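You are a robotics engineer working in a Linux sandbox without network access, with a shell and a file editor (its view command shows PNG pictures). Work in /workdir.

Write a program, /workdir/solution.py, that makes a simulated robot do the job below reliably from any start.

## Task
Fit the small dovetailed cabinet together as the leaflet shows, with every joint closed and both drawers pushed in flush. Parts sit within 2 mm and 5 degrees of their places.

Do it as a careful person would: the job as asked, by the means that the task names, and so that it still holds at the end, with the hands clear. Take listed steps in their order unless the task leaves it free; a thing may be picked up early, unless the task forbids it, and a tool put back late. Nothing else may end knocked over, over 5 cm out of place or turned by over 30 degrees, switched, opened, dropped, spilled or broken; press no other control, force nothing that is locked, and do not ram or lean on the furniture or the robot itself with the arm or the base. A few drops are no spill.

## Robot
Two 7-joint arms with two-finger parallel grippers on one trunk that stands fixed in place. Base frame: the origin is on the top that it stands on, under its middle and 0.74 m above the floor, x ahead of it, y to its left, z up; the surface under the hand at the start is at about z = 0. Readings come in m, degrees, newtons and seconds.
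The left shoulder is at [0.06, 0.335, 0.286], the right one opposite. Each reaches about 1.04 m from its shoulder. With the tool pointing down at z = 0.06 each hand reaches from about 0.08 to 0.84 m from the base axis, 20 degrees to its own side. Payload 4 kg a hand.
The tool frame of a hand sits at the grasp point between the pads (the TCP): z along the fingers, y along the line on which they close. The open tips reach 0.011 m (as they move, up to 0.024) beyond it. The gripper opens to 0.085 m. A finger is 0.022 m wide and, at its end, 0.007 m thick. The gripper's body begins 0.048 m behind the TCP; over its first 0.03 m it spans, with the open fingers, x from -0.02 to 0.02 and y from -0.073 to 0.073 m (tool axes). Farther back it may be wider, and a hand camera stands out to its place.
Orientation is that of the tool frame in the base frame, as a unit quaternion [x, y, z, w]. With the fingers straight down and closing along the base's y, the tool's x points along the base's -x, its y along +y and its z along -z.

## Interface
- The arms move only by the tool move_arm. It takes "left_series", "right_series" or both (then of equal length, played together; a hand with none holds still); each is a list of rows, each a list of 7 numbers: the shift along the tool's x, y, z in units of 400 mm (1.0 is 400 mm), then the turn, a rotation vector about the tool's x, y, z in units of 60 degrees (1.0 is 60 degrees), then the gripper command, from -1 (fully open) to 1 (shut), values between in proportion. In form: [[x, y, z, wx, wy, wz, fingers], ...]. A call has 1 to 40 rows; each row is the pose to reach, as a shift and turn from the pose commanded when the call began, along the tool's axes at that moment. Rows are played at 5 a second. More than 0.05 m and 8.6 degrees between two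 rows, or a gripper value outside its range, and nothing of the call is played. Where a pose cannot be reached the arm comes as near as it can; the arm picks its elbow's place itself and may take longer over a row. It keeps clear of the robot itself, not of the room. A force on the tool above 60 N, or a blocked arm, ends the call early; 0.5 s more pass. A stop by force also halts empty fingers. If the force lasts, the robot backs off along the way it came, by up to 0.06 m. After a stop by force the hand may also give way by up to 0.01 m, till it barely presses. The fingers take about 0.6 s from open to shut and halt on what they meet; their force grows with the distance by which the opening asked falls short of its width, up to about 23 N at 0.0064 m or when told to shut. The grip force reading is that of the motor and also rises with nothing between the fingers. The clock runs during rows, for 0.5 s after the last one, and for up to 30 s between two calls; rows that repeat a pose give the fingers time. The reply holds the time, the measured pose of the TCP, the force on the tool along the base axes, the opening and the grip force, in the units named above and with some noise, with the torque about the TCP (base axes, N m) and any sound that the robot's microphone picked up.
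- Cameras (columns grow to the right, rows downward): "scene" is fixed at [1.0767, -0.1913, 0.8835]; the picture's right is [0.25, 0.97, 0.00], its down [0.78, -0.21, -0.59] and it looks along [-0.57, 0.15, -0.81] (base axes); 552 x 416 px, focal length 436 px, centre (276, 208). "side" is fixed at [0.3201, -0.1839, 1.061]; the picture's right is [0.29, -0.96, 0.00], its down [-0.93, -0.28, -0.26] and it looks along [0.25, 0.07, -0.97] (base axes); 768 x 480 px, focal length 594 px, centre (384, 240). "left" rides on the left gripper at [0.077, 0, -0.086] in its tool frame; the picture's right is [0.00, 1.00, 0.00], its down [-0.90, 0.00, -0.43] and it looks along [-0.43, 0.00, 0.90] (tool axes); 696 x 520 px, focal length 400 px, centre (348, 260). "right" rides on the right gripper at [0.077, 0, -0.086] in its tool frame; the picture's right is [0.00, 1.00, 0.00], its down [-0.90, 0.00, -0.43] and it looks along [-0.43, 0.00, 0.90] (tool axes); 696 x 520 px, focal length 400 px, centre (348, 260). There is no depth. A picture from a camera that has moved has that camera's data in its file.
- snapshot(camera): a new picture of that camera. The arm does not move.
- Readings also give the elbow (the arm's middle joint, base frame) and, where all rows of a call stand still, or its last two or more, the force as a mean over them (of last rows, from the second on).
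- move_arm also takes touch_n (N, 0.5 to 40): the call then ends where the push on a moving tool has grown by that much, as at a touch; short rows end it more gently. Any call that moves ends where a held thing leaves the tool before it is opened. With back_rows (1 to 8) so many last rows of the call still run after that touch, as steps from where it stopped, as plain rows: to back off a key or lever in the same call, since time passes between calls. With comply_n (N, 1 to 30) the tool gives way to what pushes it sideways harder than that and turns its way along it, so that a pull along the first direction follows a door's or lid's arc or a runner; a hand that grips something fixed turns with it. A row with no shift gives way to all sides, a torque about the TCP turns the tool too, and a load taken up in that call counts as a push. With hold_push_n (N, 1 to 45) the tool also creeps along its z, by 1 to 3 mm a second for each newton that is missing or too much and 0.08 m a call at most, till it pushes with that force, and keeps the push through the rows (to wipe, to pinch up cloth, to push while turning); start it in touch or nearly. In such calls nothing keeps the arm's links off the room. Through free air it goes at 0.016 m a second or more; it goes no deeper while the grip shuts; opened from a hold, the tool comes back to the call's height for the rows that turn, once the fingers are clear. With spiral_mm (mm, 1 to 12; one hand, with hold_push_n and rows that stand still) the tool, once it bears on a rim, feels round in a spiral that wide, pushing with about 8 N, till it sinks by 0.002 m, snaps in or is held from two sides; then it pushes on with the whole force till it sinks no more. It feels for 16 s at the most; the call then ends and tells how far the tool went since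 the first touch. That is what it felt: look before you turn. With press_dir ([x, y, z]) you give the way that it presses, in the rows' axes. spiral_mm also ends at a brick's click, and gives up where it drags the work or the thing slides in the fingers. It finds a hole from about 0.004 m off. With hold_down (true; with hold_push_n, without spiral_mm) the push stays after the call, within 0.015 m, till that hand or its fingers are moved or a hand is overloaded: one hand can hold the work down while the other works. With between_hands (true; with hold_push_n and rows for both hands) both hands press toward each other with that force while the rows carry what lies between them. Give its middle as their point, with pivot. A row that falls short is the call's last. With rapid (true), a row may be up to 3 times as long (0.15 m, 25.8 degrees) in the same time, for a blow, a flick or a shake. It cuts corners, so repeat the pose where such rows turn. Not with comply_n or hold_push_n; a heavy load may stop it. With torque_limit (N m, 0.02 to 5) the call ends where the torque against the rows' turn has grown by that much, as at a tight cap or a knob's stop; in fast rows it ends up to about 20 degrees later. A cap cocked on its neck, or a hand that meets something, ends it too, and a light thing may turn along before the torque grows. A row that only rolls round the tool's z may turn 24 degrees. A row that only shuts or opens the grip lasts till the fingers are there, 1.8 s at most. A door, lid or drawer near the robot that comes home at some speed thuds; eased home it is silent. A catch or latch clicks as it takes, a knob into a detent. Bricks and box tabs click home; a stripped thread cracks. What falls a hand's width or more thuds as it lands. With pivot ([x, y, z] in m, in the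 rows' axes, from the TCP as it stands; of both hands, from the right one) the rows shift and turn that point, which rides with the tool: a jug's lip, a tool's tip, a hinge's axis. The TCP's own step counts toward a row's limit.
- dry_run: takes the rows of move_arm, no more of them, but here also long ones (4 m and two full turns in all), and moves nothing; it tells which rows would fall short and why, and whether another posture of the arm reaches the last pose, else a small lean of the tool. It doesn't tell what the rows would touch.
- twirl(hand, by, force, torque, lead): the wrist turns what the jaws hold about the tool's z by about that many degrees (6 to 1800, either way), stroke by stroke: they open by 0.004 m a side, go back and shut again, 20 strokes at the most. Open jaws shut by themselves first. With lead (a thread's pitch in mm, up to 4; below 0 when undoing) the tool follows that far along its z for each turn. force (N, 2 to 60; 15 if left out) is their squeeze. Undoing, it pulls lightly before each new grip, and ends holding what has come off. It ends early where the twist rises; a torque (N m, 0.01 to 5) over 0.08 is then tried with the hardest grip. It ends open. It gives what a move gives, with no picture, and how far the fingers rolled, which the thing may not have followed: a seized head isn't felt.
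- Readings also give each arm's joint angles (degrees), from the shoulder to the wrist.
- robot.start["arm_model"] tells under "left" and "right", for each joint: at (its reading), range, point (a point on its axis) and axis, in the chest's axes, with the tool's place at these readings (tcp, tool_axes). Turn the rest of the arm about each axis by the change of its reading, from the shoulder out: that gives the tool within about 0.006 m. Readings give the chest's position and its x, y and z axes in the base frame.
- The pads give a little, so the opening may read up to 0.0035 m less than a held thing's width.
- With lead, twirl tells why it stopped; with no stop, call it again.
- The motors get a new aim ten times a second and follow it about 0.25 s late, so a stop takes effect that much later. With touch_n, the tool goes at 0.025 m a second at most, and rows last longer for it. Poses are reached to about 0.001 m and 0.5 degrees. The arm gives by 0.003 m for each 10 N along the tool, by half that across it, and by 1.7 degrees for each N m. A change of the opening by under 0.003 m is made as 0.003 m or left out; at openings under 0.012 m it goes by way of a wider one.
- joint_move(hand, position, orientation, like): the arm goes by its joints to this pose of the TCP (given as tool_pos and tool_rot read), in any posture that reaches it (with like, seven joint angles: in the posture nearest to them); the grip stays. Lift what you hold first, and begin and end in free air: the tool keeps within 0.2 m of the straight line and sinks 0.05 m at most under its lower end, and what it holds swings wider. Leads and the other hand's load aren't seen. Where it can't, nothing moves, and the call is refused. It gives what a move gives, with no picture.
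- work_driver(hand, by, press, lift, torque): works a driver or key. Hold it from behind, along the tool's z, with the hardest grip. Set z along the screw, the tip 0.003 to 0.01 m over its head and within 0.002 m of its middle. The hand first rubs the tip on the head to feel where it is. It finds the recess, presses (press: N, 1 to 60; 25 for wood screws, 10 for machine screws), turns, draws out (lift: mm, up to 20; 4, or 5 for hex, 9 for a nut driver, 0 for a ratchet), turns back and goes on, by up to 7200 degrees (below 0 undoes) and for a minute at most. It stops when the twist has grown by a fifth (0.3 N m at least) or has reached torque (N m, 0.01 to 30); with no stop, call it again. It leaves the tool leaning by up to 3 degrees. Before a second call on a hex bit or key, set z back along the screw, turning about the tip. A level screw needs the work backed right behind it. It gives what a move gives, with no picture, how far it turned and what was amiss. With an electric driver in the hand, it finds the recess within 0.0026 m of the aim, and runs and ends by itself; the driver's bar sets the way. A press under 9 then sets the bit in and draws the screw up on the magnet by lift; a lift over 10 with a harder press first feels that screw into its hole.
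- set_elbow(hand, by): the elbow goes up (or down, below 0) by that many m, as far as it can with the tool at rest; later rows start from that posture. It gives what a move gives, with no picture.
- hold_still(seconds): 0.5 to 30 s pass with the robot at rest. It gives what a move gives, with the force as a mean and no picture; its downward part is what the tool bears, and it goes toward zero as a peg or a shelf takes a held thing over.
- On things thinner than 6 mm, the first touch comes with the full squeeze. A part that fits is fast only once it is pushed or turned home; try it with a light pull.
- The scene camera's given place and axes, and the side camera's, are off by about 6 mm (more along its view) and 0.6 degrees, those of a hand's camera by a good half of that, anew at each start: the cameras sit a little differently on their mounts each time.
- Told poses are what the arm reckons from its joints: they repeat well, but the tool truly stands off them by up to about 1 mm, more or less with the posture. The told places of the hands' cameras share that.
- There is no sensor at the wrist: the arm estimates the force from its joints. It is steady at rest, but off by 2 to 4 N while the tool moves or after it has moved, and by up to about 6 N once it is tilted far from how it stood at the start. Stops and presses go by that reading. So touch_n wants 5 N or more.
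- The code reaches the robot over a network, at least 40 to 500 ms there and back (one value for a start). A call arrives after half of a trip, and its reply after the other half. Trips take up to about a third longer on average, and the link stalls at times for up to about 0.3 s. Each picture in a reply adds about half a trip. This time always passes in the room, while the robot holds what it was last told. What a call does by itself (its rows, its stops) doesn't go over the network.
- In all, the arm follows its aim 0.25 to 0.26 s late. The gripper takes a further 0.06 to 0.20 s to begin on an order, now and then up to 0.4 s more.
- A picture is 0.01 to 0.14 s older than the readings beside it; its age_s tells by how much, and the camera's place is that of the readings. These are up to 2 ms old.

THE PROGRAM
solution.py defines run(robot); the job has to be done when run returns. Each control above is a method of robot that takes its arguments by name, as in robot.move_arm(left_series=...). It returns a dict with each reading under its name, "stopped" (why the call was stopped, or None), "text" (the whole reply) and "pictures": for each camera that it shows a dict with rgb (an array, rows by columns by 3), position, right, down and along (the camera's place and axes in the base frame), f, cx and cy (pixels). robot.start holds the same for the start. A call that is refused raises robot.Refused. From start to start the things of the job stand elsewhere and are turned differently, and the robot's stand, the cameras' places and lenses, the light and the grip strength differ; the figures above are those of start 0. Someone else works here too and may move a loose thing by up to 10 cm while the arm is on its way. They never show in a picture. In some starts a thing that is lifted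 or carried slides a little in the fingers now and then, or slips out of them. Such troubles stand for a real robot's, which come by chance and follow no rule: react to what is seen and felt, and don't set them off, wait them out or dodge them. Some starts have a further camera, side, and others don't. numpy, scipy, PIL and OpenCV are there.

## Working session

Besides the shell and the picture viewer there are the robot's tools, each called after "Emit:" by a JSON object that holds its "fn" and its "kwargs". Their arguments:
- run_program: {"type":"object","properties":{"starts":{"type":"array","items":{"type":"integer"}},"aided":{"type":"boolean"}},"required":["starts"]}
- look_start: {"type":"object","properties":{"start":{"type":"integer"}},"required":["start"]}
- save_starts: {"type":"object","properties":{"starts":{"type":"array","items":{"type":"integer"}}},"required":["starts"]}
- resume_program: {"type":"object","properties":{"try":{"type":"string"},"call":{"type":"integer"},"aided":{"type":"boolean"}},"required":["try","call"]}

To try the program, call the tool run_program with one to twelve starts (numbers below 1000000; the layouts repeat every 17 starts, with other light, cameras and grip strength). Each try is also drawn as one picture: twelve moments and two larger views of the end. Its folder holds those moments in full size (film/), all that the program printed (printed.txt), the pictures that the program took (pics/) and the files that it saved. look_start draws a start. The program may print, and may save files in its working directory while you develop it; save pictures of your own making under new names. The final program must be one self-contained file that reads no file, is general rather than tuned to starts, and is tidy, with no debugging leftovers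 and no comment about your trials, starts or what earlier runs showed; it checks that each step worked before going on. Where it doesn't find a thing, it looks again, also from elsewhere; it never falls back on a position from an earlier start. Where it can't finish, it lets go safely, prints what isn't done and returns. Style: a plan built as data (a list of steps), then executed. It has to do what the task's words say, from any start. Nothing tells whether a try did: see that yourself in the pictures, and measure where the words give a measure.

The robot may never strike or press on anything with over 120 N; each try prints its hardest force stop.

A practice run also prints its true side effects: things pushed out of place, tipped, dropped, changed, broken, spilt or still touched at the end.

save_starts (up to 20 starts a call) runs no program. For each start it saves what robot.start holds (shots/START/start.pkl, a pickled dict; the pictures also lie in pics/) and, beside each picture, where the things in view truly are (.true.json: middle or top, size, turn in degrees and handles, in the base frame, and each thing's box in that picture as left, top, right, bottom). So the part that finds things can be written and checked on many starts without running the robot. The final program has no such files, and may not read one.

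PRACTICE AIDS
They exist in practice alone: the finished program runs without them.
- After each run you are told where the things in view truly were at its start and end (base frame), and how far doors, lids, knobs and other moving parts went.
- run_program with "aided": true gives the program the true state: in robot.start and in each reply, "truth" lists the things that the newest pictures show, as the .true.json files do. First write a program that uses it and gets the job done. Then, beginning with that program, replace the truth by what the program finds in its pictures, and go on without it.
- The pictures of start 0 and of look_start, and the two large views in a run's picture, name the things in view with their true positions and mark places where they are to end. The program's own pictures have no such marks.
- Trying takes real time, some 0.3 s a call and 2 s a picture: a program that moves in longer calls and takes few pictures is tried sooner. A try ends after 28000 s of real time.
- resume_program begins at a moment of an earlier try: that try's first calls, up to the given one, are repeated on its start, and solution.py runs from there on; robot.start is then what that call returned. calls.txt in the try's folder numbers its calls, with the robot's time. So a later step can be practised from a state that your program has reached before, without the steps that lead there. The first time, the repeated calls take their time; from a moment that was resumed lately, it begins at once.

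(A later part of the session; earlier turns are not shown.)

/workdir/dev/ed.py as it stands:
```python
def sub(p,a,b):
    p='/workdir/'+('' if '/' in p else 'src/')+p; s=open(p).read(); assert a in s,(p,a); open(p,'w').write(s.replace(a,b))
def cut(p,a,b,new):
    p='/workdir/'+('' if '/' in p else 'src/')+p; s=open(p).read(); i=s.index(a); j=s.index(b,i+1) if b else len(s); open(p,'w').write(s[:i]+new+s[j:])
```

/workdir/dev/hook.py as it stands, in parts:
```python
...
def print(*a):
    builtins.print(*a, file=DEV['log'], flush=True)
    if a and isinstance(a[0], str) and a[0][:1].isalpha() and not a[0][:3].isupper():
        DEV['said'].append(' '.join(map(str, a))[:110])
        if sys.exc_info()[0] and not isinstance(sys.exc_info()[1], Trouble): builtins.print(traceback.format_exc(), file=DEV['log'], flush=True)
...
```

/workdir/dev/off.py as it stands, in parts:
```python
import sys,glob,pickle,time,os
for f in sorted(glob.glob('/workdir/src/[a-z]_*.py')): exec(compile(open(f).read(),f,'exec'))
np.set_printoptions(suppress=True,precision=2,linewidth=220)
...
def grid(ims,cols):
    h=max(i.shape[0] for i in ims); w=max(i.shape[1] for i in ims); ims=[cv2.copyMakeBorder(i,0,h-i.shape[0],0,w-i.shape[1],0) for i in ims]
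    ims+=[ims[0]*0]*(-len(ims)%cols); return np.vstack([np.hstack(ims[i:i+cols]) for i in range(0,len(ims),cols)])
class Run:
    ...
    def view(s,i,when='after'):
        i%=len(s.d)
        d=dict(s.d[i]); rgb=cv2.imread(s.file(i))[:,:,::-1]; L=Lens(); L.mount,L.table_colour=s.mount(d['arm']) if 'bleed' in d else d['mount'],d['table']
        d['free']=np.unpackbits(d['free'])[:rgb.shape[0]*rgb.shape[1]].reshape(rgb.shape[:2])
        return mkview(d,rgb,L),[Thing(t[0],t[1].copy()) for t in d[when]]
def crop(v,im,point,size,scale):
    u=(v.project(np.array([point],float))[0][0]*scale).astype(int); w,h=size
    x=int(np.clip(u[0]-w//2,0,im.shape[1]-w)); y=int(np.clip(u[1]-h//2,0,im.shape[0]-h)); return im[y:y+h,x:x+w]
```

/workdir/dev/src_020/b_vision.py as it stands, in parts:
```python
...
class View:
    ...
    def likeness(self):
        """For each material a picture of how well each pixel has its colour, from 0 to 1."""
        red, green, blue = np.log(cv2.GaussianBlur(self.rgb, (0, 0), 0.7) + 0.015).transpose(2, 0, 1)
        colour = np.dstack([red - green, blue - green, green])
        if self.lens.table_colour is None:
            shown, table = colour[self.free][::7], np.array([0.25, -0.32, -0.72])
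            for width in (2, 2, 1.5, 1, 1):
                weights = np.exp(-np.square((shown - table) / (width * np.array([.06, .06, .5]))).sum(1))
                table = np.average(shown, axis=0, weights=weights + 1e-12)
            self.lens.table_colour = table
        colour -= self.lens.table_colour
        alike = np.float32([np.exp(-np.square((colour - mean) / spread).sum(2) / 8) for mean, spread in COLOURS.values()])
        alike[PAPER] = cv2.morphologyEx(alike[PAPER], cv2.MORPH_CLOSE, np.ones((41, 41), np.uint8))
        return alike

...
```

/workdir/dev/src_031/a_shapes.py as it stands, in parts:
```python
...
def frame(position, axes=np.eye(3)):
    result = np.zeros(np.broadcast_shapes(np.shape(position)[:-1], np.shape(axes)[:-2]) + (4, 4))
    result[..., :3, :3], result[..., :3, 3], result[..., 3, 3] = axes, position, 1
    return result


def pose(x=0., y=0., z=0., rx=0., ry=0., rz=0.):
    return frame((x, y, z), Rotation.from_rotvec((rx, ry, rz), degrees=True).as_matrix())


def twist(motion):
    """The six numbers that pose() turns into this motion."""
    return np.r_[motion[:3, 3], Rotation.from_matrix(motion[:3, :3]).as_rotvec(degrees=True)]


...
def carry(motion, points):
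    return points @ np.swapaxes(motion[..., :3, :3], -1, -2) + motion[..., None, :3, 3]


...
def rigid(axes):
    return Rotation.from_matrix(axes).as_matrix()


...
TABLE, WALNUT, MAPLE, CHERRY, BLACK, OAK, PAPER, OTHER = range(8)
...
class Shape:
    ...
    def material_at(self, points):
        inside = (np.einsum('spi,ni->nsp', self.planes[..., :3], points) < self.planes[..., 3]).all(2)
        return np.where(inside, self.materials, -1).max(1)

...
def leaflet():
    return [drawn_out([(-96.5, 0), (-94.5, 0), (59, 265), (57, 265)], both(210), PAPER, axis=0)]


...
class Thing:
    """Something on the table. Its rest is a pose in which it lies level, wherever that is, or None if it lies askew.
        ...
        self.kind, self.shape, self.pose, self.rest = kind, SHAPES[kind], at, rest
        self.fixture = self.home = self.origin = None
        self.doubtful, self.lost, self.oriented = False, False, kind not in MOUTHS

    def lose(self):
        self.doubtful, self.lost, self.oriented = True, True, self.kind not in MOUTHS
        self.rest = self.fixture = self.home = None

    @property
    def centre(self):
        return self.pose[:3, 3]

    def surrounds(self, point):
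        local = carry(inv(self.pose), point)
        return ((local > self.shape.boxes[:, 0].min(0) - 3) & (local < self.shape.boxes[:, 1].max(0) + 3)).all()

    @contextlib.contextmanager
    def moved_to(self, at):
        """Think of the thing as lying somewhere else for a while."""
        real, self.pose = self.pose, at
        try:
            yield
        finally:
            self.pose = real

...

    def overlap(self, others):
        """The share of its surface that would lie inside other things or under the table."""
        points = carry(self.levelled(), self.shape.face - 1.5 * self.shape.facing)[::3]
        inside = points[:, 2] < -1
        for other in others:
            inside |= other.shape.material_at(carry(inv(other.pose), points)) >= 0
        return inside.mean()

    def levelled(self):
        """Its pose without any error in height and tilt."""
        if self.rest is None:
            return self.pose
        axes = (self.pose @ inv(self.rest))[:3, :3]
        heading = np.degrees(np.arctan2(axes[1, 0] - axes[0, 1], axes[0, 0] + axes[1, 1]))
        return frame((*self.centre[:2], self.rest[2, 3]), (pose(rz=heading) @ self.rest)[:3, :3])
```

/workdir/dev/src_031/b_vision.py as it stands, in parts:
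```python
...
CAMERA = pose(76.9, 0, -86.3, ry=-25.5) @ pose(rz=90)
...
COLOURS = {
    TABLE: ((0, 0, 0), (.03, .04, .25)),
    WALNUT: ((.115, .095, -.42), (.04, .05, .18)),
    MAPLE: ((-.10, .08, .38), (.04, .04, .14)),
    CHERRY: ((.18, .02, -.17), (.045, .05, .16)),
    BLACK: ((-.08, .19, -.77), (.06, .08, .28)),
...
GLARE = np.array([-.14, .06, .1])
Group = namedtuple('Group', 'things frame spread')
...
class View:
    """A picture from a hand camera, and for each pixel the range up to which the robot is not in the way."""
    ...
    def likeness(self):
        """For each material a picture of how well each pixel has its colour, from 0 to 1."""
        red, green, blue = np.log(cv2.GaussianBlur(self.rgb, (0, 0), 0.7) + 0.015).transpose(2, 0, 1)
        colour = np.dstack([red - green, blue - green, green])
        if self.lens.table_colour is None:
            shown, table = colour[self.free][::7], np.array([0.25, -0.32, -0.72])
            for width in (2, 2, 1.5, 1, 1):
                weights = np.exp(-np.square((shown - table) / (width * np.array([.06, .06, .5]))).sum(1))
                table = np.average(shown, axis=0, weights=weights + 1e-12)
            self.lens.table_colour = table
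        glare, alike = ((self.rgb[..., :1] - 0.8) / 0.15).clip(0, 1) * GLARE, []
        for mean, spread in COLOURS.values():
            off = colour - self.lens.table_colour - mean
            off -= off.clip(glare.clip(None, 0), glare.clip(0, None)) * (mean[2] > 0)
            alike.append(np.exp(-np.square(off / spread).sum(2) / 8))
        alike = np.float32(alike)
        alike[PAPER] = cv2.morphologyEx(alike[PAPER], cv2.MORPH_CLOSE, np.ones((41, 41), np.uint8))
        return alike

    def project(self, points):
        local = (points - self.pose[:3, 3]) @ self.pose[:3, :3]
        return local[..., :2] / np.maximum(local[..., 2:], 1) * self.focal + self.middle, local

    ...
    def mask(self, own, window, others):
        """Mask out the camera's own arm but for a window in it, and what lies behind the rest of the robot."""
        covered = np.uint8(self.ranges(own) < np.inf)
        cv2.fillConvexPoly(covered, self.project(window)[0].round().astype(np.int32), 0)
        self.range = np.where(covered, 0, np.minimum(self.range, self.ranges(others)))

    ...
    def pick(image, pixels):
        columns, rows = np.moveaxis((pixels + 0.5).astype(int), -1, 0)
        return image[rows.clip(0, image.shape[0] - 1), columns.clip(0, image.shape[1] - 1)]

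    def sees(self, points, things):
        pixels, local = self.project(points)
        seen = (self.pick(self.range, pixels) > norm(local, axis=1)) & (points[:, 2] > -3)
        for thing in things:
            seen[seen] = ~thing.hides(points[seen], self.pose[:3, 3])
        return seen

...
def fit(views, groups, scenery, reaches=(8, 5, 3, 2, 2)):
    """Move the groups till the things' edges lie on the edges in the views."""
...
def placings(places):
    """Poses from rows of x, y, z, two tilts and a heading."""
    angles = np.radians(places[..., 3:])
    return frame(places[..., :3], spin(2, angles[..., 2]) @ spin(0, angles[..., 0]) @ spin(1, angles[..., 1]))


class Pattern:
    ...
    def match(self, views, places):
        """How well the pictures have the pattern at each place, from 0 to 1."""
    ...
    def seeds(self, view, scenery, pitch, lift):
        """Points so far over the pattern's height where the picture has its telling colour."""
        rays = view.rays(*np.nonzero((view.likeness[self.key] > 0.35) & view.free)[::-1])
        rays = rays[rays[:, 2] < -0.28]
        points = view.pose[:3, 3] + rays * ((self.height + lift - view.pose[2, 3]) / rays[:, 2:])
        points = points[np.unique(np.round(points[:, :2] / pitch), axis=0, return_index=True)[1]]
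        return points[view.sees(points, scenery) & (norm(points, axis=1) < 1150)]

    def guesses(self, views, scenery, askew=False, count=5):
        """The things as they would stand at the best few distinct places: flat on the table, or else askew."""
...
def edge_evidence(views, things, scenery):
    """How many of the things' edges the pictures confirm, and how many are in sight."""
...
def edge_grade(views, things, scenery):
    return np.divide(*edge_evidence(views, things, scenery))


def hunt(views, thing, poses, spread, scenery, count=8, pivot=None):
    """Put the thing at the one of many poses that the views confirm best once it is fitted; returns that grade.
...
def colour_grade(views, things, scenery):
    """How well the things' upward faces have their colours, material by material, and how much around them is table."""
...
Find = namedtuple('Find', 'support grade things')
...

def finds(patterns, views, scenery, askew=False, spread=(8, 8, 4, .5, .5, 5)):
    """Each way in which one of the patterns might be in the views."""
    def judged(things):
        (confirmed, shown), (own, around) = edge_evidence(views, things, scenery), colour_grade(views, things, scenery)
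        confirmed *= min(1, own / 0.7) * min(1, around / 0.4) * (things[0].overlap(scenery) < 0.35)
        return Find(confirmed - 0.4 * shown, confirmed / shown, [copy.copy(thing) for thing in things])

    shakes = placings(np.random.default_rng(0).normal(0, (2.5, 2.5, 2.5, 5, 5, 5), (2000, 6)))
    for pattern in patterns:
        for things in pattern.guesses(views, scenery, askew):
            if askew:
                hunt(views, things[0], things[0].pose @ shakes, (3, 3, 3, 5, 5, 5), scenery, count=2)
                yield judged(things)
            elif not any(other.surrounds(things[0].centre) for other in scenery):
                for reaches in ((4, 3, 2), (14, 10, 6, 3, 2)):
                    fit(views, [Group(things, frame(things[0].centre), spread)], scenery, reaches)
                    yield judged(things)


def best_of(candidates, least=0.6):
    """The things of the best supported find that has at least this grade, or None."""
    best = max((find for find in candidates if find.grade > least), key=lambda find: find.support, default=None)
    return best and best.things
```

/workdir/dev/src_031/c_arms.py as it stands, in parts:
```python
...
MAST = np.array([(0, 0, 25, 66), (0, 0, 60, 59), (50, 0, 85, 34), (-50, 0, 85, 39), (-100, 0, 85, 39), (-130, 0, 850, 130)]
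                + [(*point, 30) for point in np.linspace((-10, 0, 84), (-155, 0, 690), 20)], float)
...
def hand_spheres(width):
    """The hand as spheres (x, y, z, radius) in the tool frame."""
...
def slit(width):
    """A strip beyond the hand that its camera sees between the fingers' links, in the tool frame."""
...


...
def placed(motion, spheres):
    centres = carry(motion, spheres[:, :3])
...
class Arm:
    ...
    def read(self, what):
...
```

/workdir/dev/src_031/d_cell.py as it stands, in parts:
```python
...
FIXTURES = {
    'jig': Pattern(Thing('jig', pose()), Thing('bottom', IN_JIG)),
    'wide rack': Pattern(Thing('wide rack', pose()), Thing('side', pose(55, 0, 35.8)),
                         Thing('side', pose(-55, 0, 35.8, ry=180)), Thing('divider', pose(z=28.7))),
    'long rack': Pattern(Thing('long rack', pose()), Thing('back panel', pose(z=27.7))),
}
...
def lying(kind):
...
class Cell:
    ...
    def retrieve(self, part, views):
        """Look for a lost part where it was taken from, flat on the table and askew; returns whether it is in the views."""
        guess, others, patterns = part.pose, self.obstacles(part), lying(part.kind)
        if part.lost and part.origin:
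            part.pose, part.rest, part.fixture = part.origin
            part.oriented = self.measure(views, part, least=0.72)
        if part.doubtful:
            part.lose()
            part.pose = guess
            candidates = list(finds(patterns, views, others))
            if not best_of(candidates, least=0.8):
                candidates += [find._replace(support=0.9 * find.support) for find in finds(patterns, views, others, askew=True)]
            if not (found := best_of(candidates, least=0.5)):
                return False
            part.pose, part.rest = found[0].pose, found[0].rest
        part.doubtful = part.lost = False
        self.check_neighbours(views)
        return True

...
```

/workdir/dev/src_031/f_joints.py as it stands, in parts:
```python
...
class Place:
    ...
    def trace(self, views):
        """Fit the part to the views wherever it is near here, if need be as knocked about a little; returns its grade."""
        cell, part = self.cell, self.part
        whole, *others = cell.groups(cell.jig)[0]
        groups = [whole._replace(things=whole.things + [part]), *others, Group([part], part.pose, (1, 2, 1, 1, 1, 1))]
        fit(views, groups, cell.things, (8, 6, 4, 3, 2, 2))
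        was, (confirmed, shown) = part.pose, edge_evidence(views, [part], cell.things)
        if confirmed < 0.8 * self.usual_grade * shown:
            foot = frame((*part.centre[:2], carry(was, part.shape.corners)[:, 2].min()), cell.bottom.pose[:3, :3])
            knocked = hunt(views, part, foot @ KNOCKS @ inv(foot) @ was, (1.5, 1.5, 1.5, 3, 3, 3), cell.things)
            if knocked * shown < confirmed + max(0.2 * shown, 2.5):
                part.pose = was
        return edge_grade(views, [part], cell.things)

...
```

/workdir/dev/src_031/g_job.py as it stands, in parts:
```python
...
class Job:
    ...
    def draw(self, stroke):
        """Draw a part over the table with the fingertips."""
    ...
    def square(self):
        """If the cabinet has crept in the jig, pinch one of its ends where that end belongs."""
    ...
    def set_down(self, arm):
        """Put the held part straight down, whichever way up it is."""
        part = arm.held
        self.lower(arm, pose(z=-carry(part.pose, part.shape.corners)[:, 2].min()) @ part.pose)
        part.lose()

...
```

View /workdir/pics/v.png

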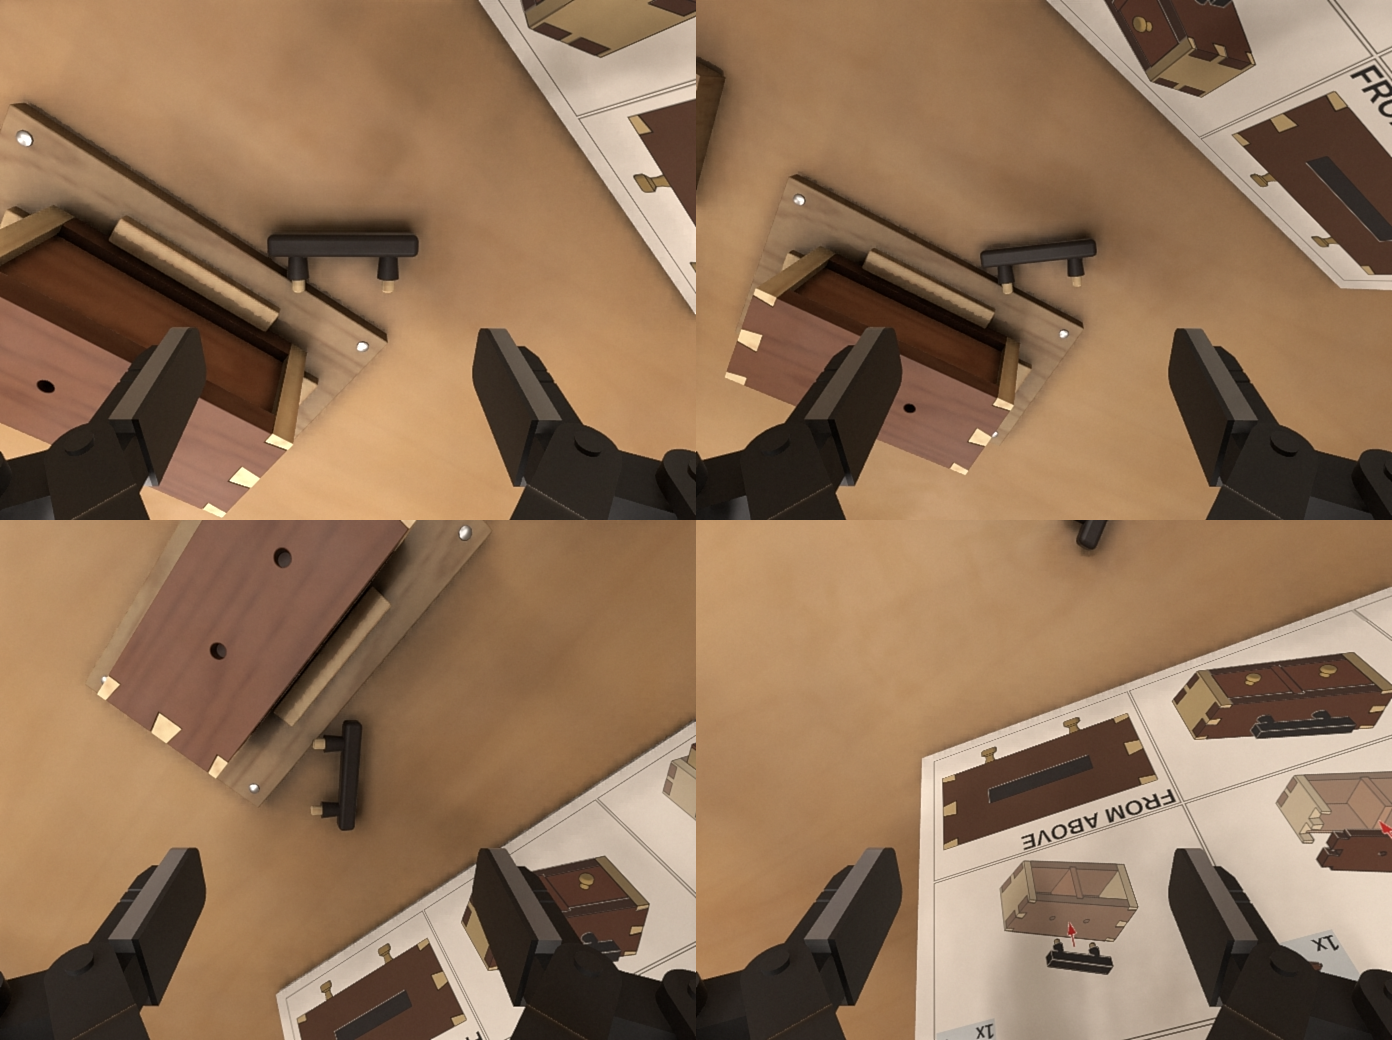

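```bash
cd /workdir; cat > dev/y13.py <<'EOF'
exec(open('/workdir/dev/off.py').read())
import json
R=Run('032_start169')
k=[i for i,d in enumerate(R.d) if any(t[0]=='top' and t[2] is not None for t in d['after'])][0]
v0,th=R.view(k); lens=v0.lens
lens=[R.view(i)[0].lens for i,d in enumerate(R.d) if d['arm']=='right'][-1]
def load(n):
    f='/workdir/runs/031_start169/pics/%d_right'%n; j=json.load(open(f+'.json')); j['rgb']=cv2.imread(f+'.png')[:,:,::-1]
    axes=rigid(np.array([j[a] for a in ('right','down','along')]).T); hand=frame(1000*np.array(j['position']),axes)@inv(CAMERA)
    v=View(j,hand[:3,3],lens); v.mask(placed(hand,hand_spheres(85)),carry(v.hand,slit(85)),MAST); return v
views=[load(227),load(233)]; others=[t for t in th if t.kind!='handle']; leaf=[t for t in th if t.kind=='leaflet'][0]
t0=time.time()
for askew in (False,True):
    for f in finds(lying('handle'),views,others,askew=askew): print(askew,'%.1f %.2f'%f[:2],twist(f.things[0].pose),carry(inv(leaf.pose),f.things[0].centre[None])[0],leaf.surrounds(f.things[0].centre))
print(time.time()-t0)
EOF
python3 dev/y13.py
```

```text
False -2.8 0.19 [443.38  17.26  17.52   0.01   0.02 126.65] [  46.68 -195.26   11.63] False
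False -1.9 0.20 [441.87  14.62   2.12  -0.06  -0.01 126.68] [  49.53 -196.31   -3.77] False
False -2.4 0.21 [434.32  30.67  12.78   0.     0.   -56.01] [  34.97 -206.44    6.88] False
False 0.9 0.49 [435.73  22.69   0.74   0.05   0.1  -53.27] [  42.6  -203.72   -5.16] False
False -1.4 0.35 [429.53  17.46  10.09  47.83  95.54  95.33] [  48.79 -208.95    4.19] False
False -1.4 0.35 [429.63  17.54  10.35  47.91  95.63  95.29] [  48.7  -208.87    4.45] False
True 0.4 0.60 [555.73 -92.89  40.79 -13.27 -12.74  79.95] [136.49 -66.08  34.92] True
True -5.0 0.09 [544.82 -67.18  37.58  38.3    6.17 -70.37] [112.97 -81.14  31.7 ] True
True -0.6 0.24 [559.85 -92.    44.61  36.02 -37.14 -92.89] [134.92 -62.17  38.73] True
True -11.1 0.03 [527.47 -55.12  61.55  63.86 -39.1  136.66] [ 103.96 -100.26   55.66] False
True 1.2 0.52 [435.63  22.3   -0.91   2.5    1.8  126.89] [  43.   -203.75   -6.81] False
True -12.4 0.06 [340.81  33.36  78.36  80.1  -90.66 -77.12] [  47.93 -299.08   72.46] False
True -4.8 0.10 [378.01 -10.48  27.16 -59.99 101.25  80.29] [  84.95 -255.08   21.27] False
True -4.9 0.06 [347.21 111.28  79.96  65.16  60.96  41.88] [ -29.96 -305.81   74.04] False
True -7.7 0.08 [353.88  16.55  81.44 -79.01  85.3  123.98] [  62.32 -283.39   75.54] False
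True -7.1 0.07 [363.44  12.19  73.3  -30.22  95.26 144.54] [  65.02 -273.24   67.41] False
11.937263488769531
```

```bash
cd /workdir; python3 - <<'EOF'
import glob,re,collections,ast
z=collections.defaultdict(list)
for f in glob.glob('/workdir/runs/0[23]*/log.txt'):
    for l in open(f):
        if l.startswith('FOUND ['):
            try:
                for k,c,a in ast.literal_eval(l[6:]): z[k].append(c[2])
            except Exception: pass
for k in z: print(k,sorted(collections.Counter(z[k]).items()))
EOF
grep -h "REFOUND" runs/02[3-9]*/log.txt runs/03*/log.txt | awk '{$1=$1};1' | cut -c1-90 | awk '{print}' | tail -70; ls dev
```

```text
jig [(-4.0, 1), (-3.0, 1), (-2.0, 21), (-1.0, 38), (-0.0, 9), (1.0, 1)]
leaflet [(-7.0, 1), (-6.0, 2), (-5.0, 1), (-4.0, 1), (-3.0, 1), (-2.0, 8), (-1.0, 9), (-0.0, 8), (1.0, 3), (2.0, 2), (3.0, 1), (4.0, 3), (5.0, 9), (6.0, 14), (7.0, 7), (8.0, 1)]
wide rack [(-2.0, 1), (-1.0, 12), (0.0, 45), (1.0, 13)]
long rack [(-2.0, 3), (-1.0, 28), (0.0, 36), (1.0, 3), (2.0, 1)]
top [(2.0, 2), (3.0, 2), (4.0, 22), (5.0, 14), (6.0, 15), (7.0, 7), (8.0, 3), (9.0, 1), (10.0, 2), (11.0, 3)]
drawer [(17.0, 2), (18.0, 9), (19.0, 57), (20.0, 54), (21.0, 14), (22.0, 6)]
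handle [(7.0, 4), (12.0, 2), (13.0, 1), (14.0, 16), (15.0, 47), (16.0, 1)]
REFOUND side [274.49 -62.21 24.41 -83.92 -58.21 -84.07] True
REFOUND drawer [187.08 14.82 19.62 0.23 -0.37 -91.48] False
REFOUND back panel [313.93 26.42 61.3 14.8 16.73 -90.14] True
REFOUND back panel [380.73 32.38 2.55 68.83 -70.19 -70.28] False
REFOUND back panel [609. -1.79 66.95 -0.29 -28.58 -0.13] True
REFOUND top [ 760.02 -126.06 5.12 -0.02 -0.14 -74.63] False
REFOUND handle [597.72 -9.92 83.78 0.84 0.21 -0.12] True
REFOUND True side [487.75 26.09 40.14 0.06 179.88 0.12] True
REFOUND False top [587.4 8.76 15. -0.12 0.08 0.34] True
REFOUND True top [588.54 9.93 70.83 0.3 -4.94 -0.35] True
REFOUND True drawer [ 691.46 112.28 20.22 0.18 0.43 -144.09] False
REFOUND True drawer [616.3 -94.47 24.09 11.99 -0.25 -0.84] True
REFOUND True back panel [283.57 -36.37 58.96 -15.4 14.23 87.59] True
REFOUND True handle [276.42 -16.61 84.11 -0.38 -1.79 89.77] True
REFOUND True divider [157.65 -32.48 4.8 11.14 89.35 -11.08] False
REFOUND True top [296.07 -21.33 69.49 3.2 -4.28 90.5 ] True
REFOUND False side [278.76 -32.83 15. 0.03 0.16 -90.16] True
REFOUND False side [278.76 -32.83 15. 0.03 0.16 -90.16] True
REFOUND False side [278.76 -32.83 15. 0.03 0.16 -90.16] True
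REFOUND False side [278.76 -32.83 15. 0.03 0.16 -90.16] True
REFOUND False side [278.76 -32.83 15. 0.03 0.16 -90.16] True
REFOUND False side [278.76 -32.83 15. 0.03 0.16 -90.16] True
REFOUND False side [278.76 -32.83 15. 0.03 0.16 -90.16] True
REFOUND False side [278.76 -32.83 15. 0.03 0.16 -90.16] True
REFOUND False side [278.76 -32.83 15. 0.03 0.16 -90.16] True
REFOUND False side [278.76 -32.83 15. 0.03 0.16 -90.16] True
REFOUND False side [278.76 -32.83 15. 0.03 0.16 -90.16] True
REFOUND True side [291.75 -33.76 38.89 -12.51 19.7 -95.53] True
REFOUND True back panel [317.39 249.86 27.75 -0.06 -0.1 -90.01] False
REFOUND True top [ 285.35 -106.1 10.75 8.47 0.72 -8.65] True
REFOUND True drawer [ 142.95 69.94 20.06 0.16 -0.2 -109.94] False
REFOUND True back panel [313.74 26.58 60.19 15.17 -15.67 87.89] True
REFOUND True handle [222.31 379.07 15.03 0.03 0.01 -98.13] False
REFOUND True drawer [497.29 92.15 29.17 92.49 -50.83 92.89] False
REFOUND True drawer [ 379.15 -168.28 21.08 0.02 -0.06 70.99] False
REFOUND True drawer [ 419.62 -240.1 21.05 0.06 0.02 89.67] False
REFOUND True back panel [608.18 -1.58 66.7 -44.06 0.29 174.36] True
REFOUND True top [774.14 -69.27 5.06 -0.06 0.21 -93.37] False
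REFOUND True handle [598.69 -10.21 83.82 0.85 0.4 -0.56] True
REFOUND True side [301.71 29.77 24.41 68.14 69.92 -68.33] True
REFOUND True back panel [367.09 299.31 27.54 0.09 -0.05 -90.08] False
REFOUND True top [ 303.85 -106.79 4.9 0.36 -0.02 -160.16] False
REFOUND True top [771.2 -68.24 5.74 -0.17 0.31 -94.16] False
REFOUND True drawer [ 179.64 -339.38 20.16 0.09 -0. -101.3 ] False
REFOUND True back panel [367.48 199.78 27.75 -0.03 0.11 -89.86] False
REFOUND False side [ 488.74 26.25 15. -0. -179.94 -0.18] True
REFOUND False side [ 488.74 26.25 15. -0. -179.94 -0.18] True
REFOUND True side [ 488.22 27.44 40.32 1.04 -179.85 0.11] True
REFOUND False top [588.67 9.04 15. 0.11 0.01 0.23] True
REFOUND True top [588.6 7.68 74.85 0.3 0.01 -1.02] True
REFOUND True drawer [ 673.77 122.76 20.75 0.17 0.1 -148.55] False
REFOUND True side [457.5 -7.27 30.47 -1.84 179.82 0.27] False
REFOUND True back panel [626.83 23.06 31.55 5.22 6.39 15.66] True
REFOUND True side [651.04 -13.59 39.17 -0.06 13.79 0.53] True
REFOUND True side [508.3 -6.76 39.46 0.7 165.3 -0.16] True
REFOUND True side [403.28 172.97 30.35 -88.73 -17.67 17.68] False
REFOUND True side [507.44 105.46 5.55 -33.21 -85.27 -33.13] False
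REFOUND True side [221.5 155.96 5.46 23.59 87.6 -23.24] False
REFOUND True divider [159.94 11.98 24.65 79.38 49.96 50.25] False
REFOUND True top [ 628.93 255.45 4.2 0.05 -0.37 -147.89] False
REFOUND True drawer [ 114.18 -44.32 19.36 127.69 -126.86 0.23] False
REFOUND True top [170.22 45.78 6.24 -0.07 -0.23 67.9 ] False
REFOUND True drawer [ 130.44 -28.16 20.96 0.38 0.02 -153.43] False
REFOUND True top [ 764.2 -127.55 5.23 0.22 -0. -74.25] False
REFOUND True back panel [592.07 -5.17 62.87 -0.25 -24.27 0.07] True
REFOUND False handle [544.8 7.18 15. 0.22 0. -0.08] True
REFOUND True handle [544.55 7.49 83.84 0.26 -0.16 -0.4 ] True
REFOUND True top [296.2 -21.59 73.99 -0.04 -0.03 89.85] True
REFOUND True handle [197.09 -69.26 14.77 0.02 0.01 -49.2 ] False
REFOUND True drawer [ 161.48 -201.61 19.23 -0.05 -0.05 137.48] False
base.py
c1.py
c2.py
c3.py
d1.py
dims.py
e1.py
e_job_old.txt
ed.py
f1.py
f2.py
f3.py
f4.py
f5.py
f6.py
fake.py
fall.sh
final_031.py
g1.py
g2.py
geo0.py
h1.py
h2.py
h3.py
h4.py
h5.py
h6.py
h7.py
h8.py
hook.py
i1.py
k1.py
k2.py
k3.py
kin0.py
l1.py
mouths.pkl
off.py
r1.py
r2.py
r3.py
r4.py
r5.py
r6.py
r7.py
r8.py
s1.sh
s2.sh
src_016
src_020
src_023
src_027
src_030
src_031
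st1.py
st2.py
st3.py
t1.py
v1.py
v2.py
v3.py
v4.py
x1.py
x2.py
y1.py
y10.py
y11.py
y12.py
y13.py
y2.py
y3.py
y4.py
y5.py
y6.py
y7.py
y8.py
y9.py
```

```bash
cd /workdir; grep -n "overlap\|corners)\[:, 2\].min()\|surrounds" src/*.py; cat > /tmp/e.py <<'EOF'
exec(open('/workdir/dev/ed.py').read())
f='a_shapes.py'
sub(f,"""    def surrounds(self, point):
        local = carry(inv(self.pose), point)
        return ((local > self.shape.boxes[:, 0].min(0) - 3) & (local < self.shape.boxes[:, 1].max(0) + 3)).all()
""","""    @property
    def underside(self):
        \"\"\"The height of its lowest corner.\"\"\"
        return carry(self.pose, self.shape.corners)[:, 2].min()

    def surrounds(self, points):
        local = carry(inv(self.pose), points)
        return ((local > self.shape.low - 3) & (local < self.shape.high + 3)).all(1)
""")
cut(f,"    def overlap(self, others):","    def levelled(","""    def could_be_among(self, others):
        \"\"\"Whether it can be real where it is: not inside the table or other things, and no drawing on the leaflet.\"\"\"
        points = carry(self.levelled(), self.shape.face - 1.5 * self.shape.facing)[::3]
        inside = points[:, 2] < -1
        for other in others:
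            inside |= other.shape.material_at(carry(inv(other.pose), points)) >= 0
        return inside.mean() < 0.35 and self.underside > -10 and not on_leaflet(self.centre, others)

""")
s=open('/workdir/src/'+f).read().rstrip('\n')
open('/workdir/src/'+f,'w').write(s+'''


def on_leaflet(points, things):
    return np.any([thing.surrounds(points) for thing in things if thing.kind == 'leaflet'], axis=0)


''')
f='b_vision.py'
sub(f,"(things[0].overlap(scenery) < 0.35)","things[0].could_be_among(scenery)")
sub(f,"return points[view.sees(points, scenery) & (norm(points, axis=1) < 1150)]","return points[view.sees(points, scenery) & ~on_leaflet(points, scenery) & (norm(points, axis=1) < 1150)]")
cut(f,"""        for things in pattern.guesses(views, scenery, askew):""","def best_of","""        for things in pattern.guesses(views, scenery):
            if not any(other.surrounds(things[0].centre) for other in scenery):
                for reaches in ((4, 3, 2), (14, 10, 6, 3, 2)):
                    fit(views, [Group(things, frame(things[0].centre), spread)], scenery, reaches)
                    yield judged(things)


def askew_finds(patterns, views, scenery):
    \"\"\"Each way in which a single part might lie askew in the views. These count for a little less than level ones.\"\"\"
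    shakes = placings(np.random.default_rng(0).normal(0, (2.5, 2.5, 2.5, 6, 6, 6), (2000, 6)))
    for pattern, tilted in itertools.product(patterns, (False, True)):
        for part, in pattern.guesses(views, scenery, tilted):
            part.rest = None
            hunt(views, part, part.pose @ shakes, (3, 3, 3, 5, 5, 5), scenery, count=2)
            yield judged(views, [part], scenery, weight=0.9)


""")
cut(f,"def finds(","    for pattern in patterns:","""def judged(views, things, scenery, weight=1.):
    (confirmed, shown), (own, around) = edge_evidence(views, things, scenery), colour_grade(views, things, scenery)
    confirmed *= min(1, own / 0.7) * min(1, around / 0.4) * things[0].could_be_among(scenery)
    return Find(weight * (confirmed - 0.4 * shown), confirmed / shown, [copy.copy(thing) for thing in things])


def finds(patterns, views, scenery, spread=(8, 8, 4, .5, .5, 5)):
    \"\"\"Each way in which one of the patterns might lie level in the views.\"\"\"
""")
sub(f,"yield judged(things)","yield judged(views, things, scenery)")
sub('d_cell.py',"candidates += [find._replace(support=0.9 * find.support) for find in finds(patterns, views, others, askew=True)]","candidates += askew_finds(patterns, views, others)")
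sub('f_joints.py',"foot = frame((*part.centre[:2], carry(was, part.shape.corners)[:, 2].min()), cell.bottom.pose[:3, :3])","foot = frame((*part.centre[:2], part.underside), cell.bottom.pose[:3, :3])")
sub('g_job.py',"pose(z=-carry(part.pose, part.shape.corners)[:, 2].min()) @ part.pose","pose(z=-part.underside) @ part.pose")
EOF
python3 /tmp/e.py; sed -i 's/for f in finds(lying(.handle.),views,others,askew=askew)/for f in (askew_finds if askew else finds)(lying("handle"),views,others)/' dev/y13.py; python3 dev/y13.py; grep -n "askew=" dev/*.py | cut -c1-150
```

```text
src/a_shapes.py:329:    def surrounds(self, point):
src/a_shapes.py:346:    def overlap(self, others):
src/b_vision.py:400:        confirmed *= min(1, own / 0.7) * min(1, around / 0.4) * (things[0].overlap(scenery) < 0.35)
src/b_vision.py:409:            elif not any(other.surrounds(things[0].centre) for other in scenery):
src/d_cell.py:28:    return [pose(z=-carry(rest, SHAPES[kind].corners)[:, 2].min()) @ rest for rest in RESTS[kind]]
src/d_cell.py:75:                and not any(thing.hides(target[None], eye)[0] for thing in self.things if not thing.surrounds(target)))
src/f_joints.py:68:        fallen = [part for part in cell.of_kind(*RESTS) if part.home is None and cell.jig.surrounds(part.centre * (1, 1, 0))]
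src/f_joints.py:98:            foot = frame((*part.centre[:2], carry(was, part.shape.corners)[:, 2].min()), cell.bottom.pose[:3, :3])
src/g_job.py:332:        self.lower(arm, pose(z=-carry(part.pose, part.shape.corners)[:, 2].min()) @ part.pose)
False -2.8 0.18 [442.86  13.1    9.74  -0.06   0.03 127.  ] [  50.86 -195.09    3.84] [False]
False -3.9 0.00 [441.36  15.25   1.54  -0.08   0.03 126.73] [  49.   -196.92   -4.36] [False]
False -1.8 0.26 [430.08  30.06   9.42  -0.    -0.02 126.74] [  36.28 -210.52    3.52] [False]
False -1.3 0.30 [434.26  24.06   8.63  -0.     0.01 126.54] [  41.5  -205.39    2.73] [False]
False -1.9 0.24 [434.44  30.11  10.97   0.01   0.04 -53.88] [  35.5  -206.22    5.07] [False]
False -3.9 0.00 [435.87  22.56  -0.14   0.03   0.14 -53.17] [  42.7  -203.55   -6.04] [False]
False -1.4 0.35 [429.52  17.45  10.07  47.8   95.57  95.35] [  48.8  -208.96    4.17] [False]
False -1.4 0.35 [429.63  17.54  10.34  47.9   95.63  95.29] [  48.7  -208.87    4.45] [False]
True -2.4 0.18 [440.21  11.8   13.21  15.42  -0.08 138.8 ] [  52.59 -197.48    7.31] [False]
True -1.1 0.30 [432.75  25.82   9.66   8.34  -1.43 125.76] [  40.01 -207.18    3.76] [False]
True -1.0 0.31 [433.1   25.59   8.66   0.79   6.82 -53.11] [  40.18 -206.8     2.76] [False]
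True -2.7 0.11 [388.46 111.31  16.19   2.99  -0.89 -62.87] [ -36.87 -265.14   10.27] [False]
True -2.4 0.14 [389.18 112.    16.22  -0.4   -1.38 121.13] [ -37.67 -264.54   10.31] [False]
True -8.6 0.05 [510.83 -37.86  75.63  37.91  19.53 -58.11] [  89.73 -119.55   69.74] [False]
True -5.7 0.09 [514.55 -48.25  67.82   8.74  -1.69 101.94] [  99.35 -114.15   61.94] [False]
True -3.1 0.24 [429.37  17.03   8.21  35.29  70.49 110.26] [  49.24 -209.04    2.32] [False]
True -3.9 0.15 [382.96  95.18  83.93 -21.15  -3.3  -79.36] [ -20.06 -267.86   78.02] [False]
True -4.3 0.00 [433.18   6.6    8.84  -8.32  33.27 126.28] [  58.89 -203.54    2.94] [False]
True -5.2 0.00 [388.57 -11.52   7.55   2.15 119.2  121.7 ] [  84.21 -244.5     1.66] [False]
True -2.0 0.00 [385.24  -4.32   2.64  71.34  55.18  64.16] [  77.67 -248.98   -3.25] [False]
True 0.2 0.41 [428.9   16.93   9.41  54.8  108.42  84.69] [  49.42 -209.49    3.51] [False]
True -1.0 0.00 [ 379.86   -1.95    2.56   34.6  -111.04 -103.21] [  76.23 -254.68   -3.33] [False]
True -4.5 0.00 [348.47 -20.26   8.85 -21.1  126.01 120.13] [  99.53 -282.57    2.96] [False]
True -7.4 0.05 [376.47 133.23  34.59  90.79 108.74 101.65] [ -56.48 -280.62   28.67] [False]
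True -10.4 0.00 [339.6   32.23  72.09  86.32 -94.15 -72.49] [  49.25 -300.09   66.19] [False]
True -5.7 0.12 [358.54  16.47  86.68 124.04  30.59 102.33] [  61.63 -278.78   80.78] [False]
True -3.9 0.10 [380.97 142.59  83.88 120.86  45.22  50.02] [ -66.48 -277.76   77.96] [False]
True -5.0 0.00 [363.49 102.62  63.68  64.93  13.46  44.81] [ -24.14 -288.3    57.76] [False]
19.398698329925537
dev/final_031.py:647:    def guesses(self, views, scenery, askew=False, count=5):
dev/final_031.py:758:def finds(patterns, views, scenery, askew=False, spread=(8, 8, 4, .5, .5, 5)):
dev/final_031.py:1438:                candidates += [find._replace(support=0.9 * find.support) for find in finds(patterns, views, others, askew=True)]
```

```bash
cd /workdir; sed -e '/^t0=time/,$d' dev/y13.py > dev/y14.py; cat >> dev/y14.py <<'EOF'
h=Thing('handle',pose(428.9,16.93,9.41,54.8,108.42,84.69),None)
for vs in (views,views[:1],views[1:],[load(214)]):
    print(edge_evidence(vs,[h],others),colour_grade(vs,[h],others))
    g=copy.copy(h); fit(vs,[Group([g],frame(g.centre),(3,3,3,5,5,5))],others); print('  refit',twist(g.pose),edge_grade(vs,[g],others))
for v in views:
    up=(h.shape.facing@h.pose[2,:3]>.45); px=v.project(carry(h.pose,h.shape.face[up]))[0]
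    red, green, blue = np.log(cv2.GaussianBlur(v.rgb, (0, 0), 0.7) + 0.015).transpose(2, 0, 1); col=np.dstack([red - green, blue - green, green])-v.lens.table_colour
    for m in (BLACK,MAPLE):
        c=v.pick(col,px[h.shape.material[up]==m]); print(m,len(c),np.percentile(c,(15,50,85),axis=0).ravel())
cv2.imwrite('pics/v.png',grid([crop(v,draw(v,[h],4,others+[h]),h.centre,(600,600),4) for v in views],2))
EOF
python3 dev/y14.py
```

```text
(np.float64(21.712269314806527), np.float64(28.037541300008776)) (np.float64(0.368552377455232), np.float32(0.661077))
  refit [428.81  16.88   9.3   56.15 111.13  82.01] 0.7816756850955089
(np.float64(10.176601683200756), np.float64(13.116343137921994)) (np.float64(0.5319745165103722), np.float32(0.7641325))
  refit [428.45  16.67   8.34  56.75 109.13  84.24] 0.7883623465976977
(np.float64(11.535667631605769), np.float64(15.421198162086782)) (np.float64(0.3118714217698363), np.float32(0.5401242))
  refit [429.11  16.66   8.44  55.86 111.38  81.16] 0.77176633255078
(np.float64(9.712220325030207), np.float64(15.05190518059385)) (np.float64(0.5515851352498262), np.float32(0.83378696))
  refit [429.1   16.7    9.15  52.53 103.33  89.05] 0.8138850689480286
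4 146 [-0.15  0.11 -1.54 -0.1   0.22 -1.08 -0.01  0.26 -0.84]
2 20 [-0.08  0.03 -0.12 -0.07  0.05  0.03 -0.05  0.06  0.1 ]
4 146 [-0.09  0.05 -1.55 -0.06  0.18 -1.41  0.    0.22 -1.22]
2 20 [-0.06  0.01 -0.27 -0.05  0.02 -0.15 -0.03  0.04 -0.07]
```

View /workdir/pics/v.png

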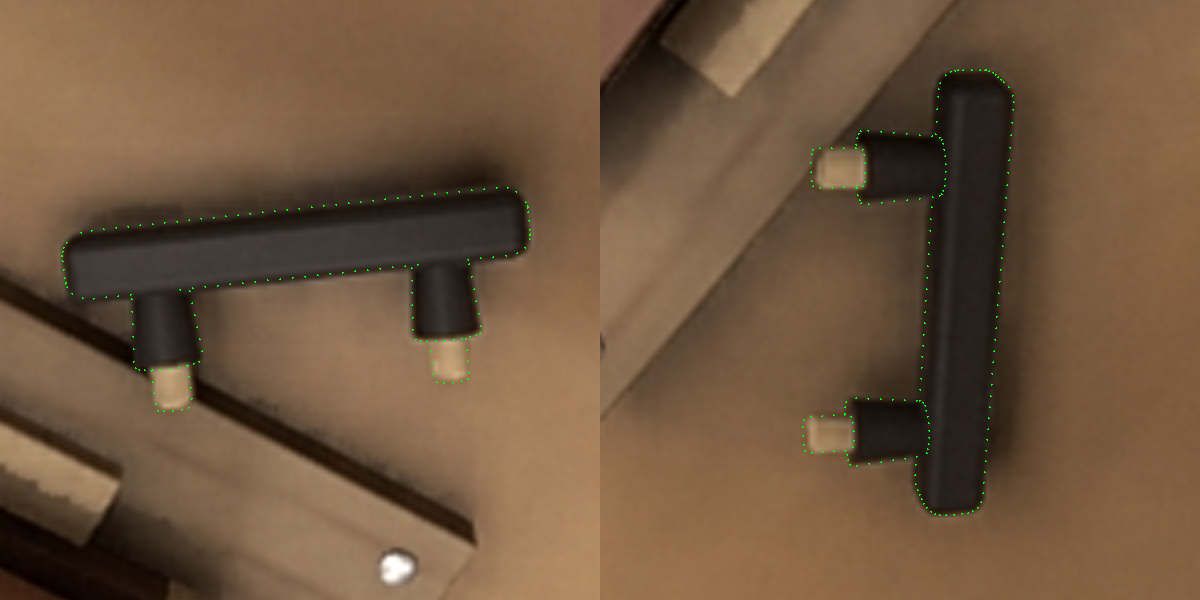

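```bash
cd /workdir; cat > dev/y15.py <<'EOF'
exec(open('/workdir/dev/off.py').read())
import re,collections
def likeness(self,local):
    red, green, blue = np.log(cv2.GaussianBlur(self.rgb, (0, 0), 0.7) + 0.015).transpose(2, 0, 1)
    colour = np.dstack([red - green, blue - green, green])-self.lens.table_colour
    if local:
        bare = self.free * np.exp(-np.square(colour / (.04, .04, .6)).sum(2))
        colour[..., 2] -= cv2.blur(bare * colour[..., 2], (121, 121)) / (cv2.blur(bare, (121, 121)) + 0.05)*local
    glare, alike = ((self.rgb[..., :1] - 0.8) / 0.15).clip(0, 1) * GLARE, []
    for mean, spread in COLOURS.values():
        off = colour - mean
        off -= off.clip(glare.clip(None, 0), glare.clip(0, None)) * (mean[2] > 0)
        alike.append(np.exp(-np.square(off / spread).sum(2) / 8))
    return np.float32(alike)
res=collections.defaultdict(list)
for path in sorted(sum((glob.glob('/workdir/runs/'+g) for g in sys.argv[1:]),[])):
    R=Run(path); last=None; seen=collections.Counter()
    ev=[(i,None) for i in (0,)]
    for l in open(path+'/log.txt'):
        if m:=re.match(r'  #\d+ . look (\d+)',l): last=int(m[1])
        if (m:=re.match(r'     measure ([a-z ]+) \[(.*)\] grade (\S+) True',l)) and last<len(R.d) and m[1]!='jig' and R.d[last]['table'] is not None:
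            seen[m[1]]+=1
            if seen[m[1]]>2: continue
            v,th=R.view(last); p=np.array(m[2].split(),float)[:3]; t=min((t for t in th if t.kind==m[1]),key=lambda t:norm(t.centre-p))
            if norm(t.centre-p)>3: continue
            row=[]
            for local in (0,.6,1):
                v.__dict__['likeness']=likeness(v,local); row+=list(colour_grade([v],[t],th))
            res[m[1]].append(row)
for k in res: print(k,len(res[k])); print(np.percentile(res[k],(0,10,50),axis=0)[:,[0,2,4,1,3,5]])
EOF
python3 dev/y15.py '029*' '030*' '032*' '025*'
```

```text
side 32
[[0.25 0.45 0.57 0.66 0.75 0.77]
 [0.45 0.59 0.63 0.71 0.78 0.81]
 [0.75 0.77 0.79 0.76 0.81 0.84]]
top 26
[[0.39 0.44 0.45 0.65 0.71 0.71]
 [0.46 0.49 0.49 0.7  0.73 0.74]
 [0.7  0.73 0.74 0.78 0.81 0.82]]
drawer 29
[[0.34 0.4  0.43 0.42 0.47 0.5 ]
 [0.46 0.56 0.61 0.63 0.66 0.67]
 [0.74 0.76 0.79 0.81 0.84 0.84]]
handle 22
[[0.43 0.49 0.52 0.59 0.65 0.68]
 [0.54 0.59 0.6  0.66 0.69 0.71]
 [0.64 0.66 0.69 0.79 0.82 0.83]]
back panel 32
[[0.23 0.33 0.41 0.49 0.57 0.59]
 [0.41 0.51 0.55 0.56 0.6  0.62]
 [0.7  0.82 0.76 0.59 0.65 0.67]]
divider 28
[[0.06 0.08 0.09 0.32 0.44 0.48]
 [0.08 0.12 0.15 0.38 0.49 0.58]
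 [0.23 0.29 0.31 0.58 0.66 0.7 ]]
```

```bash
cd /workdir; python3 - <<'EOF'
s=open('/workdir/dev/y15.py').read()
s=s.replace("    glare, alike =","    self.col=colour\n    glare, alike =")
s=s.replace("            res[m[1]].append(row)","""            up=(t.shape.facing@t.pose[2,:3]>.45)&(t.shape.material!=OTHER); up[up]=v.sees(carry(t.pose,t.shape.face[up]),th); c=v.pick(v.col,v.project(carry(t.pose,t.shape.face[up]))[0])
            for mat in set(t.shape.material[up].tolist()): res[m[1],mat].append(np.median(c[t.shape.material[up]==mat],axis=0))""")
s=s[:s.index('for k in res')]+"for k in res: print(k,len(res[k]),np.percentile(res[k],(5,25,50,75,95),axis=0).T.ravel(),COLOURS[k[1]][0])"
open('/workdir/dev/y16.py','w').write(s)
EOF
python3 dev/y16.py '029*' '030*' '032*' '025*' '028*'
```

```text
('side', 2) 44 [-0.12 -0.11 -0.1  -0.09 -0.08  0.04  0.06  0.07  0.1   0.11  0.24  0.31  0.37  0.52  0.57] (-0.1, 0.08, 0.38)
('back panel', 3) 44 [ 0.16  0.17  0.18  0.18  0.19 -0.01 -0.    0.01  0.02  0.03 -0.48 -0.38 -0.21 -0.13 -0.  ] (0.18, 0.02, -0.17)
('top', 1) 38 [ 0.06  0.1   0.14  0.16  0.18  0.    0.03  0.07  0.12  0.14 -0.56 -0.5  -0.45 -0.36 -0.24] (0.115, 0.095, -0.42)
('drawer', 2) 41 [-0.11 -0.09 -0.08 -0.07 -0.06  0.04  0.05  0.06  0.07  0.08  0.23  0.37  0.41  0.44  0.49] (-0.1, 0.08, 0.38)
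('drawer', 3) 41 [ 0.16  0.18  0.21  0.24  0.26 -0.06 -0.02  0.01  0.03  0.06 -0.4  -0.26 -0.19 -0.08 -0.01] (0.18, 0.02, -0.17)
('handle', 4) 34 [-0.12 -0.11 -0.1  -0.08 -0.07  0.2   0.21  0.22  0.22  0.24 -1.04 -0.91 -0.86 -0.81 -0.7 ] (-0.08, 0.19, -0.77)
('divider', 3) 40 [ 0.16  0.21  0.26  0.27  0.28 -0.09 -0.08 -0.06  0.03  0.09 -0.85 -0.7  -0.53 -0.25 -0.17] (0.18, 0.02, -0.17)
```

```bash
cd /workdir; cat > /tmp/e.py <<'EOF'
exec(open('/workdir/dev/ed.py').read())
f='b_vision.py'
sub(f,"""        glare, alike = ((self.rgb""","""        colour -= self.lens.table_colour
        bare = self.free * np.exp(-np.square(colour / (.04, .04, .6)).sum(2))
        colour[..., 2] -= cv2.blur(bare * colour[..., 2], (121, 121)) / (cv2.blur(bare, (121, 121)) + 0.05)
        glare, alike = ((self.rgb""")
sub(f,"off = colour - self.lens.table_colour - mean","off = colour - mean")
sub(f,"For each material a picture of how well each pixel has its colour, from 0 to 1.","For each material a picture of how well each pixel has its colour, from 0 to 1, against the bare table near by.")
EOF
python3 /tmp/e.py; cat > dev/y17.py <<'EOF'
import sys
src=sys.argv.pop(1)
exec(open('/workdir/dev/off.py').read().replace('/workdir/src/','/workdir/'+src+'/'))
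import re,collections
good=collections.defaultdict(list); bad=collections.defaultdict(list)
for path in sorted(sum((glob.glob('/workdir/runs/'+g) for g in sys.argv[1:]),[])):
    R=Run(path); last=None
    for l in open(path+'/log.txt'):
        if m:=re.match(r'  #\d+ . look (\d+)',l): last=int(m[1])
        if l.startswith('FOUND'): break
    th=[Thing(t[0],t[1]) for t in R.d[last+1]['before']]; best=collections.defaultdict(float); worst=collections.defaultdict(float)
    for i in range(last+1):
        v,_=R.view(i)
        for kind in ['jig','wide rack','long rack','top','drawer','handle']:
            own=[t for t in th if t.kind==kind]
            sc=[] if kind=='jig' else [t for t in th if t.kind in ('jig','bottom','leaflet') or (kind not in FIXTURES and t.kind in ('wide rack','long rack','side','divider','back panel'))]
            for f in finds([FIXTURES[kind]] if kind in FIXTURES else lying(kind)[:2 if kind=='handle' else 1],[v],sc):
                d=[norm(t.centre-f.things[0].centre) for t in own]
                if min(d)<12: best[kind,np.argmin(d)]=max(best[kind,np.argmin(d)],f.grade)
                elif min(d)>40: worst[kind]=max(worst[kind],f.grade)
    for k in best: good[k[0]].append(best[k])
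    for k in worst: bad[k].append(worst[k])
for k in good: print(k,len(good[k]),np.sort(good[k])[:4],np.median(good[k]).round(2),'false',np.sort(bad[k])[-3:])
EOF
(python3 dev/y17.py dev/src_031 '029*' '030*' '032*' '025*' > /tmp/a.txt 2>&1 &) ; timeout 560 python3 dev/y17.py src '029*' '030*' '032*' '025*' > /tmp/b.txt 2>&1; sleep 10; cat /tmp/a.txt; echo; cat /tmp/b.txt
```

```text
jig 22 [0.76 0.82 0.84 0.85] 0.87 false [0.35 0.35 0.42]
wide rack 22 [0.84 0.85 0.85 0.85] 0.88 false [0.14 0.15 0.16]
long rack 22 [0.7  0.77 0.78 0.78] 0.82 false [0.4  0.4  0.41]
top 22 [0.81 0.82 0.82 0.82] 0.89 false [0.32 0.34 0.36]
drawer 44 [0.4  0.7  0.75 0.76] 0.84 false [0.   0.02 0.15]
handle 20 [0.63 0.73 0.77 0.8 ] 0.84 false [0.48 0.5  0.54]

jig 22 [0.78 0.82 0.84 0.85] 0.87 false [0.33 0.34 0.4 ]
wide rack 22 [0.84 0.85 0.85 0.85] 0.88 false [0.13 0.14 0.15]
long rack 22 [0.71 0.72 0.73 0.76] 0.79 false [0.37 0.38 0.4 ]
top 22 [0.81 0.82 0.82 0.82] 0.9 false [0.36 0.42 0.43]
drawer 44 [0.46 0.7  0.72 0.77] 0.84 false [0.08 0.09 0.21]
handle 21 [0.67 0.74 0.77 0.8 ] 0.84 false [0.49 0.53 0.55]
```

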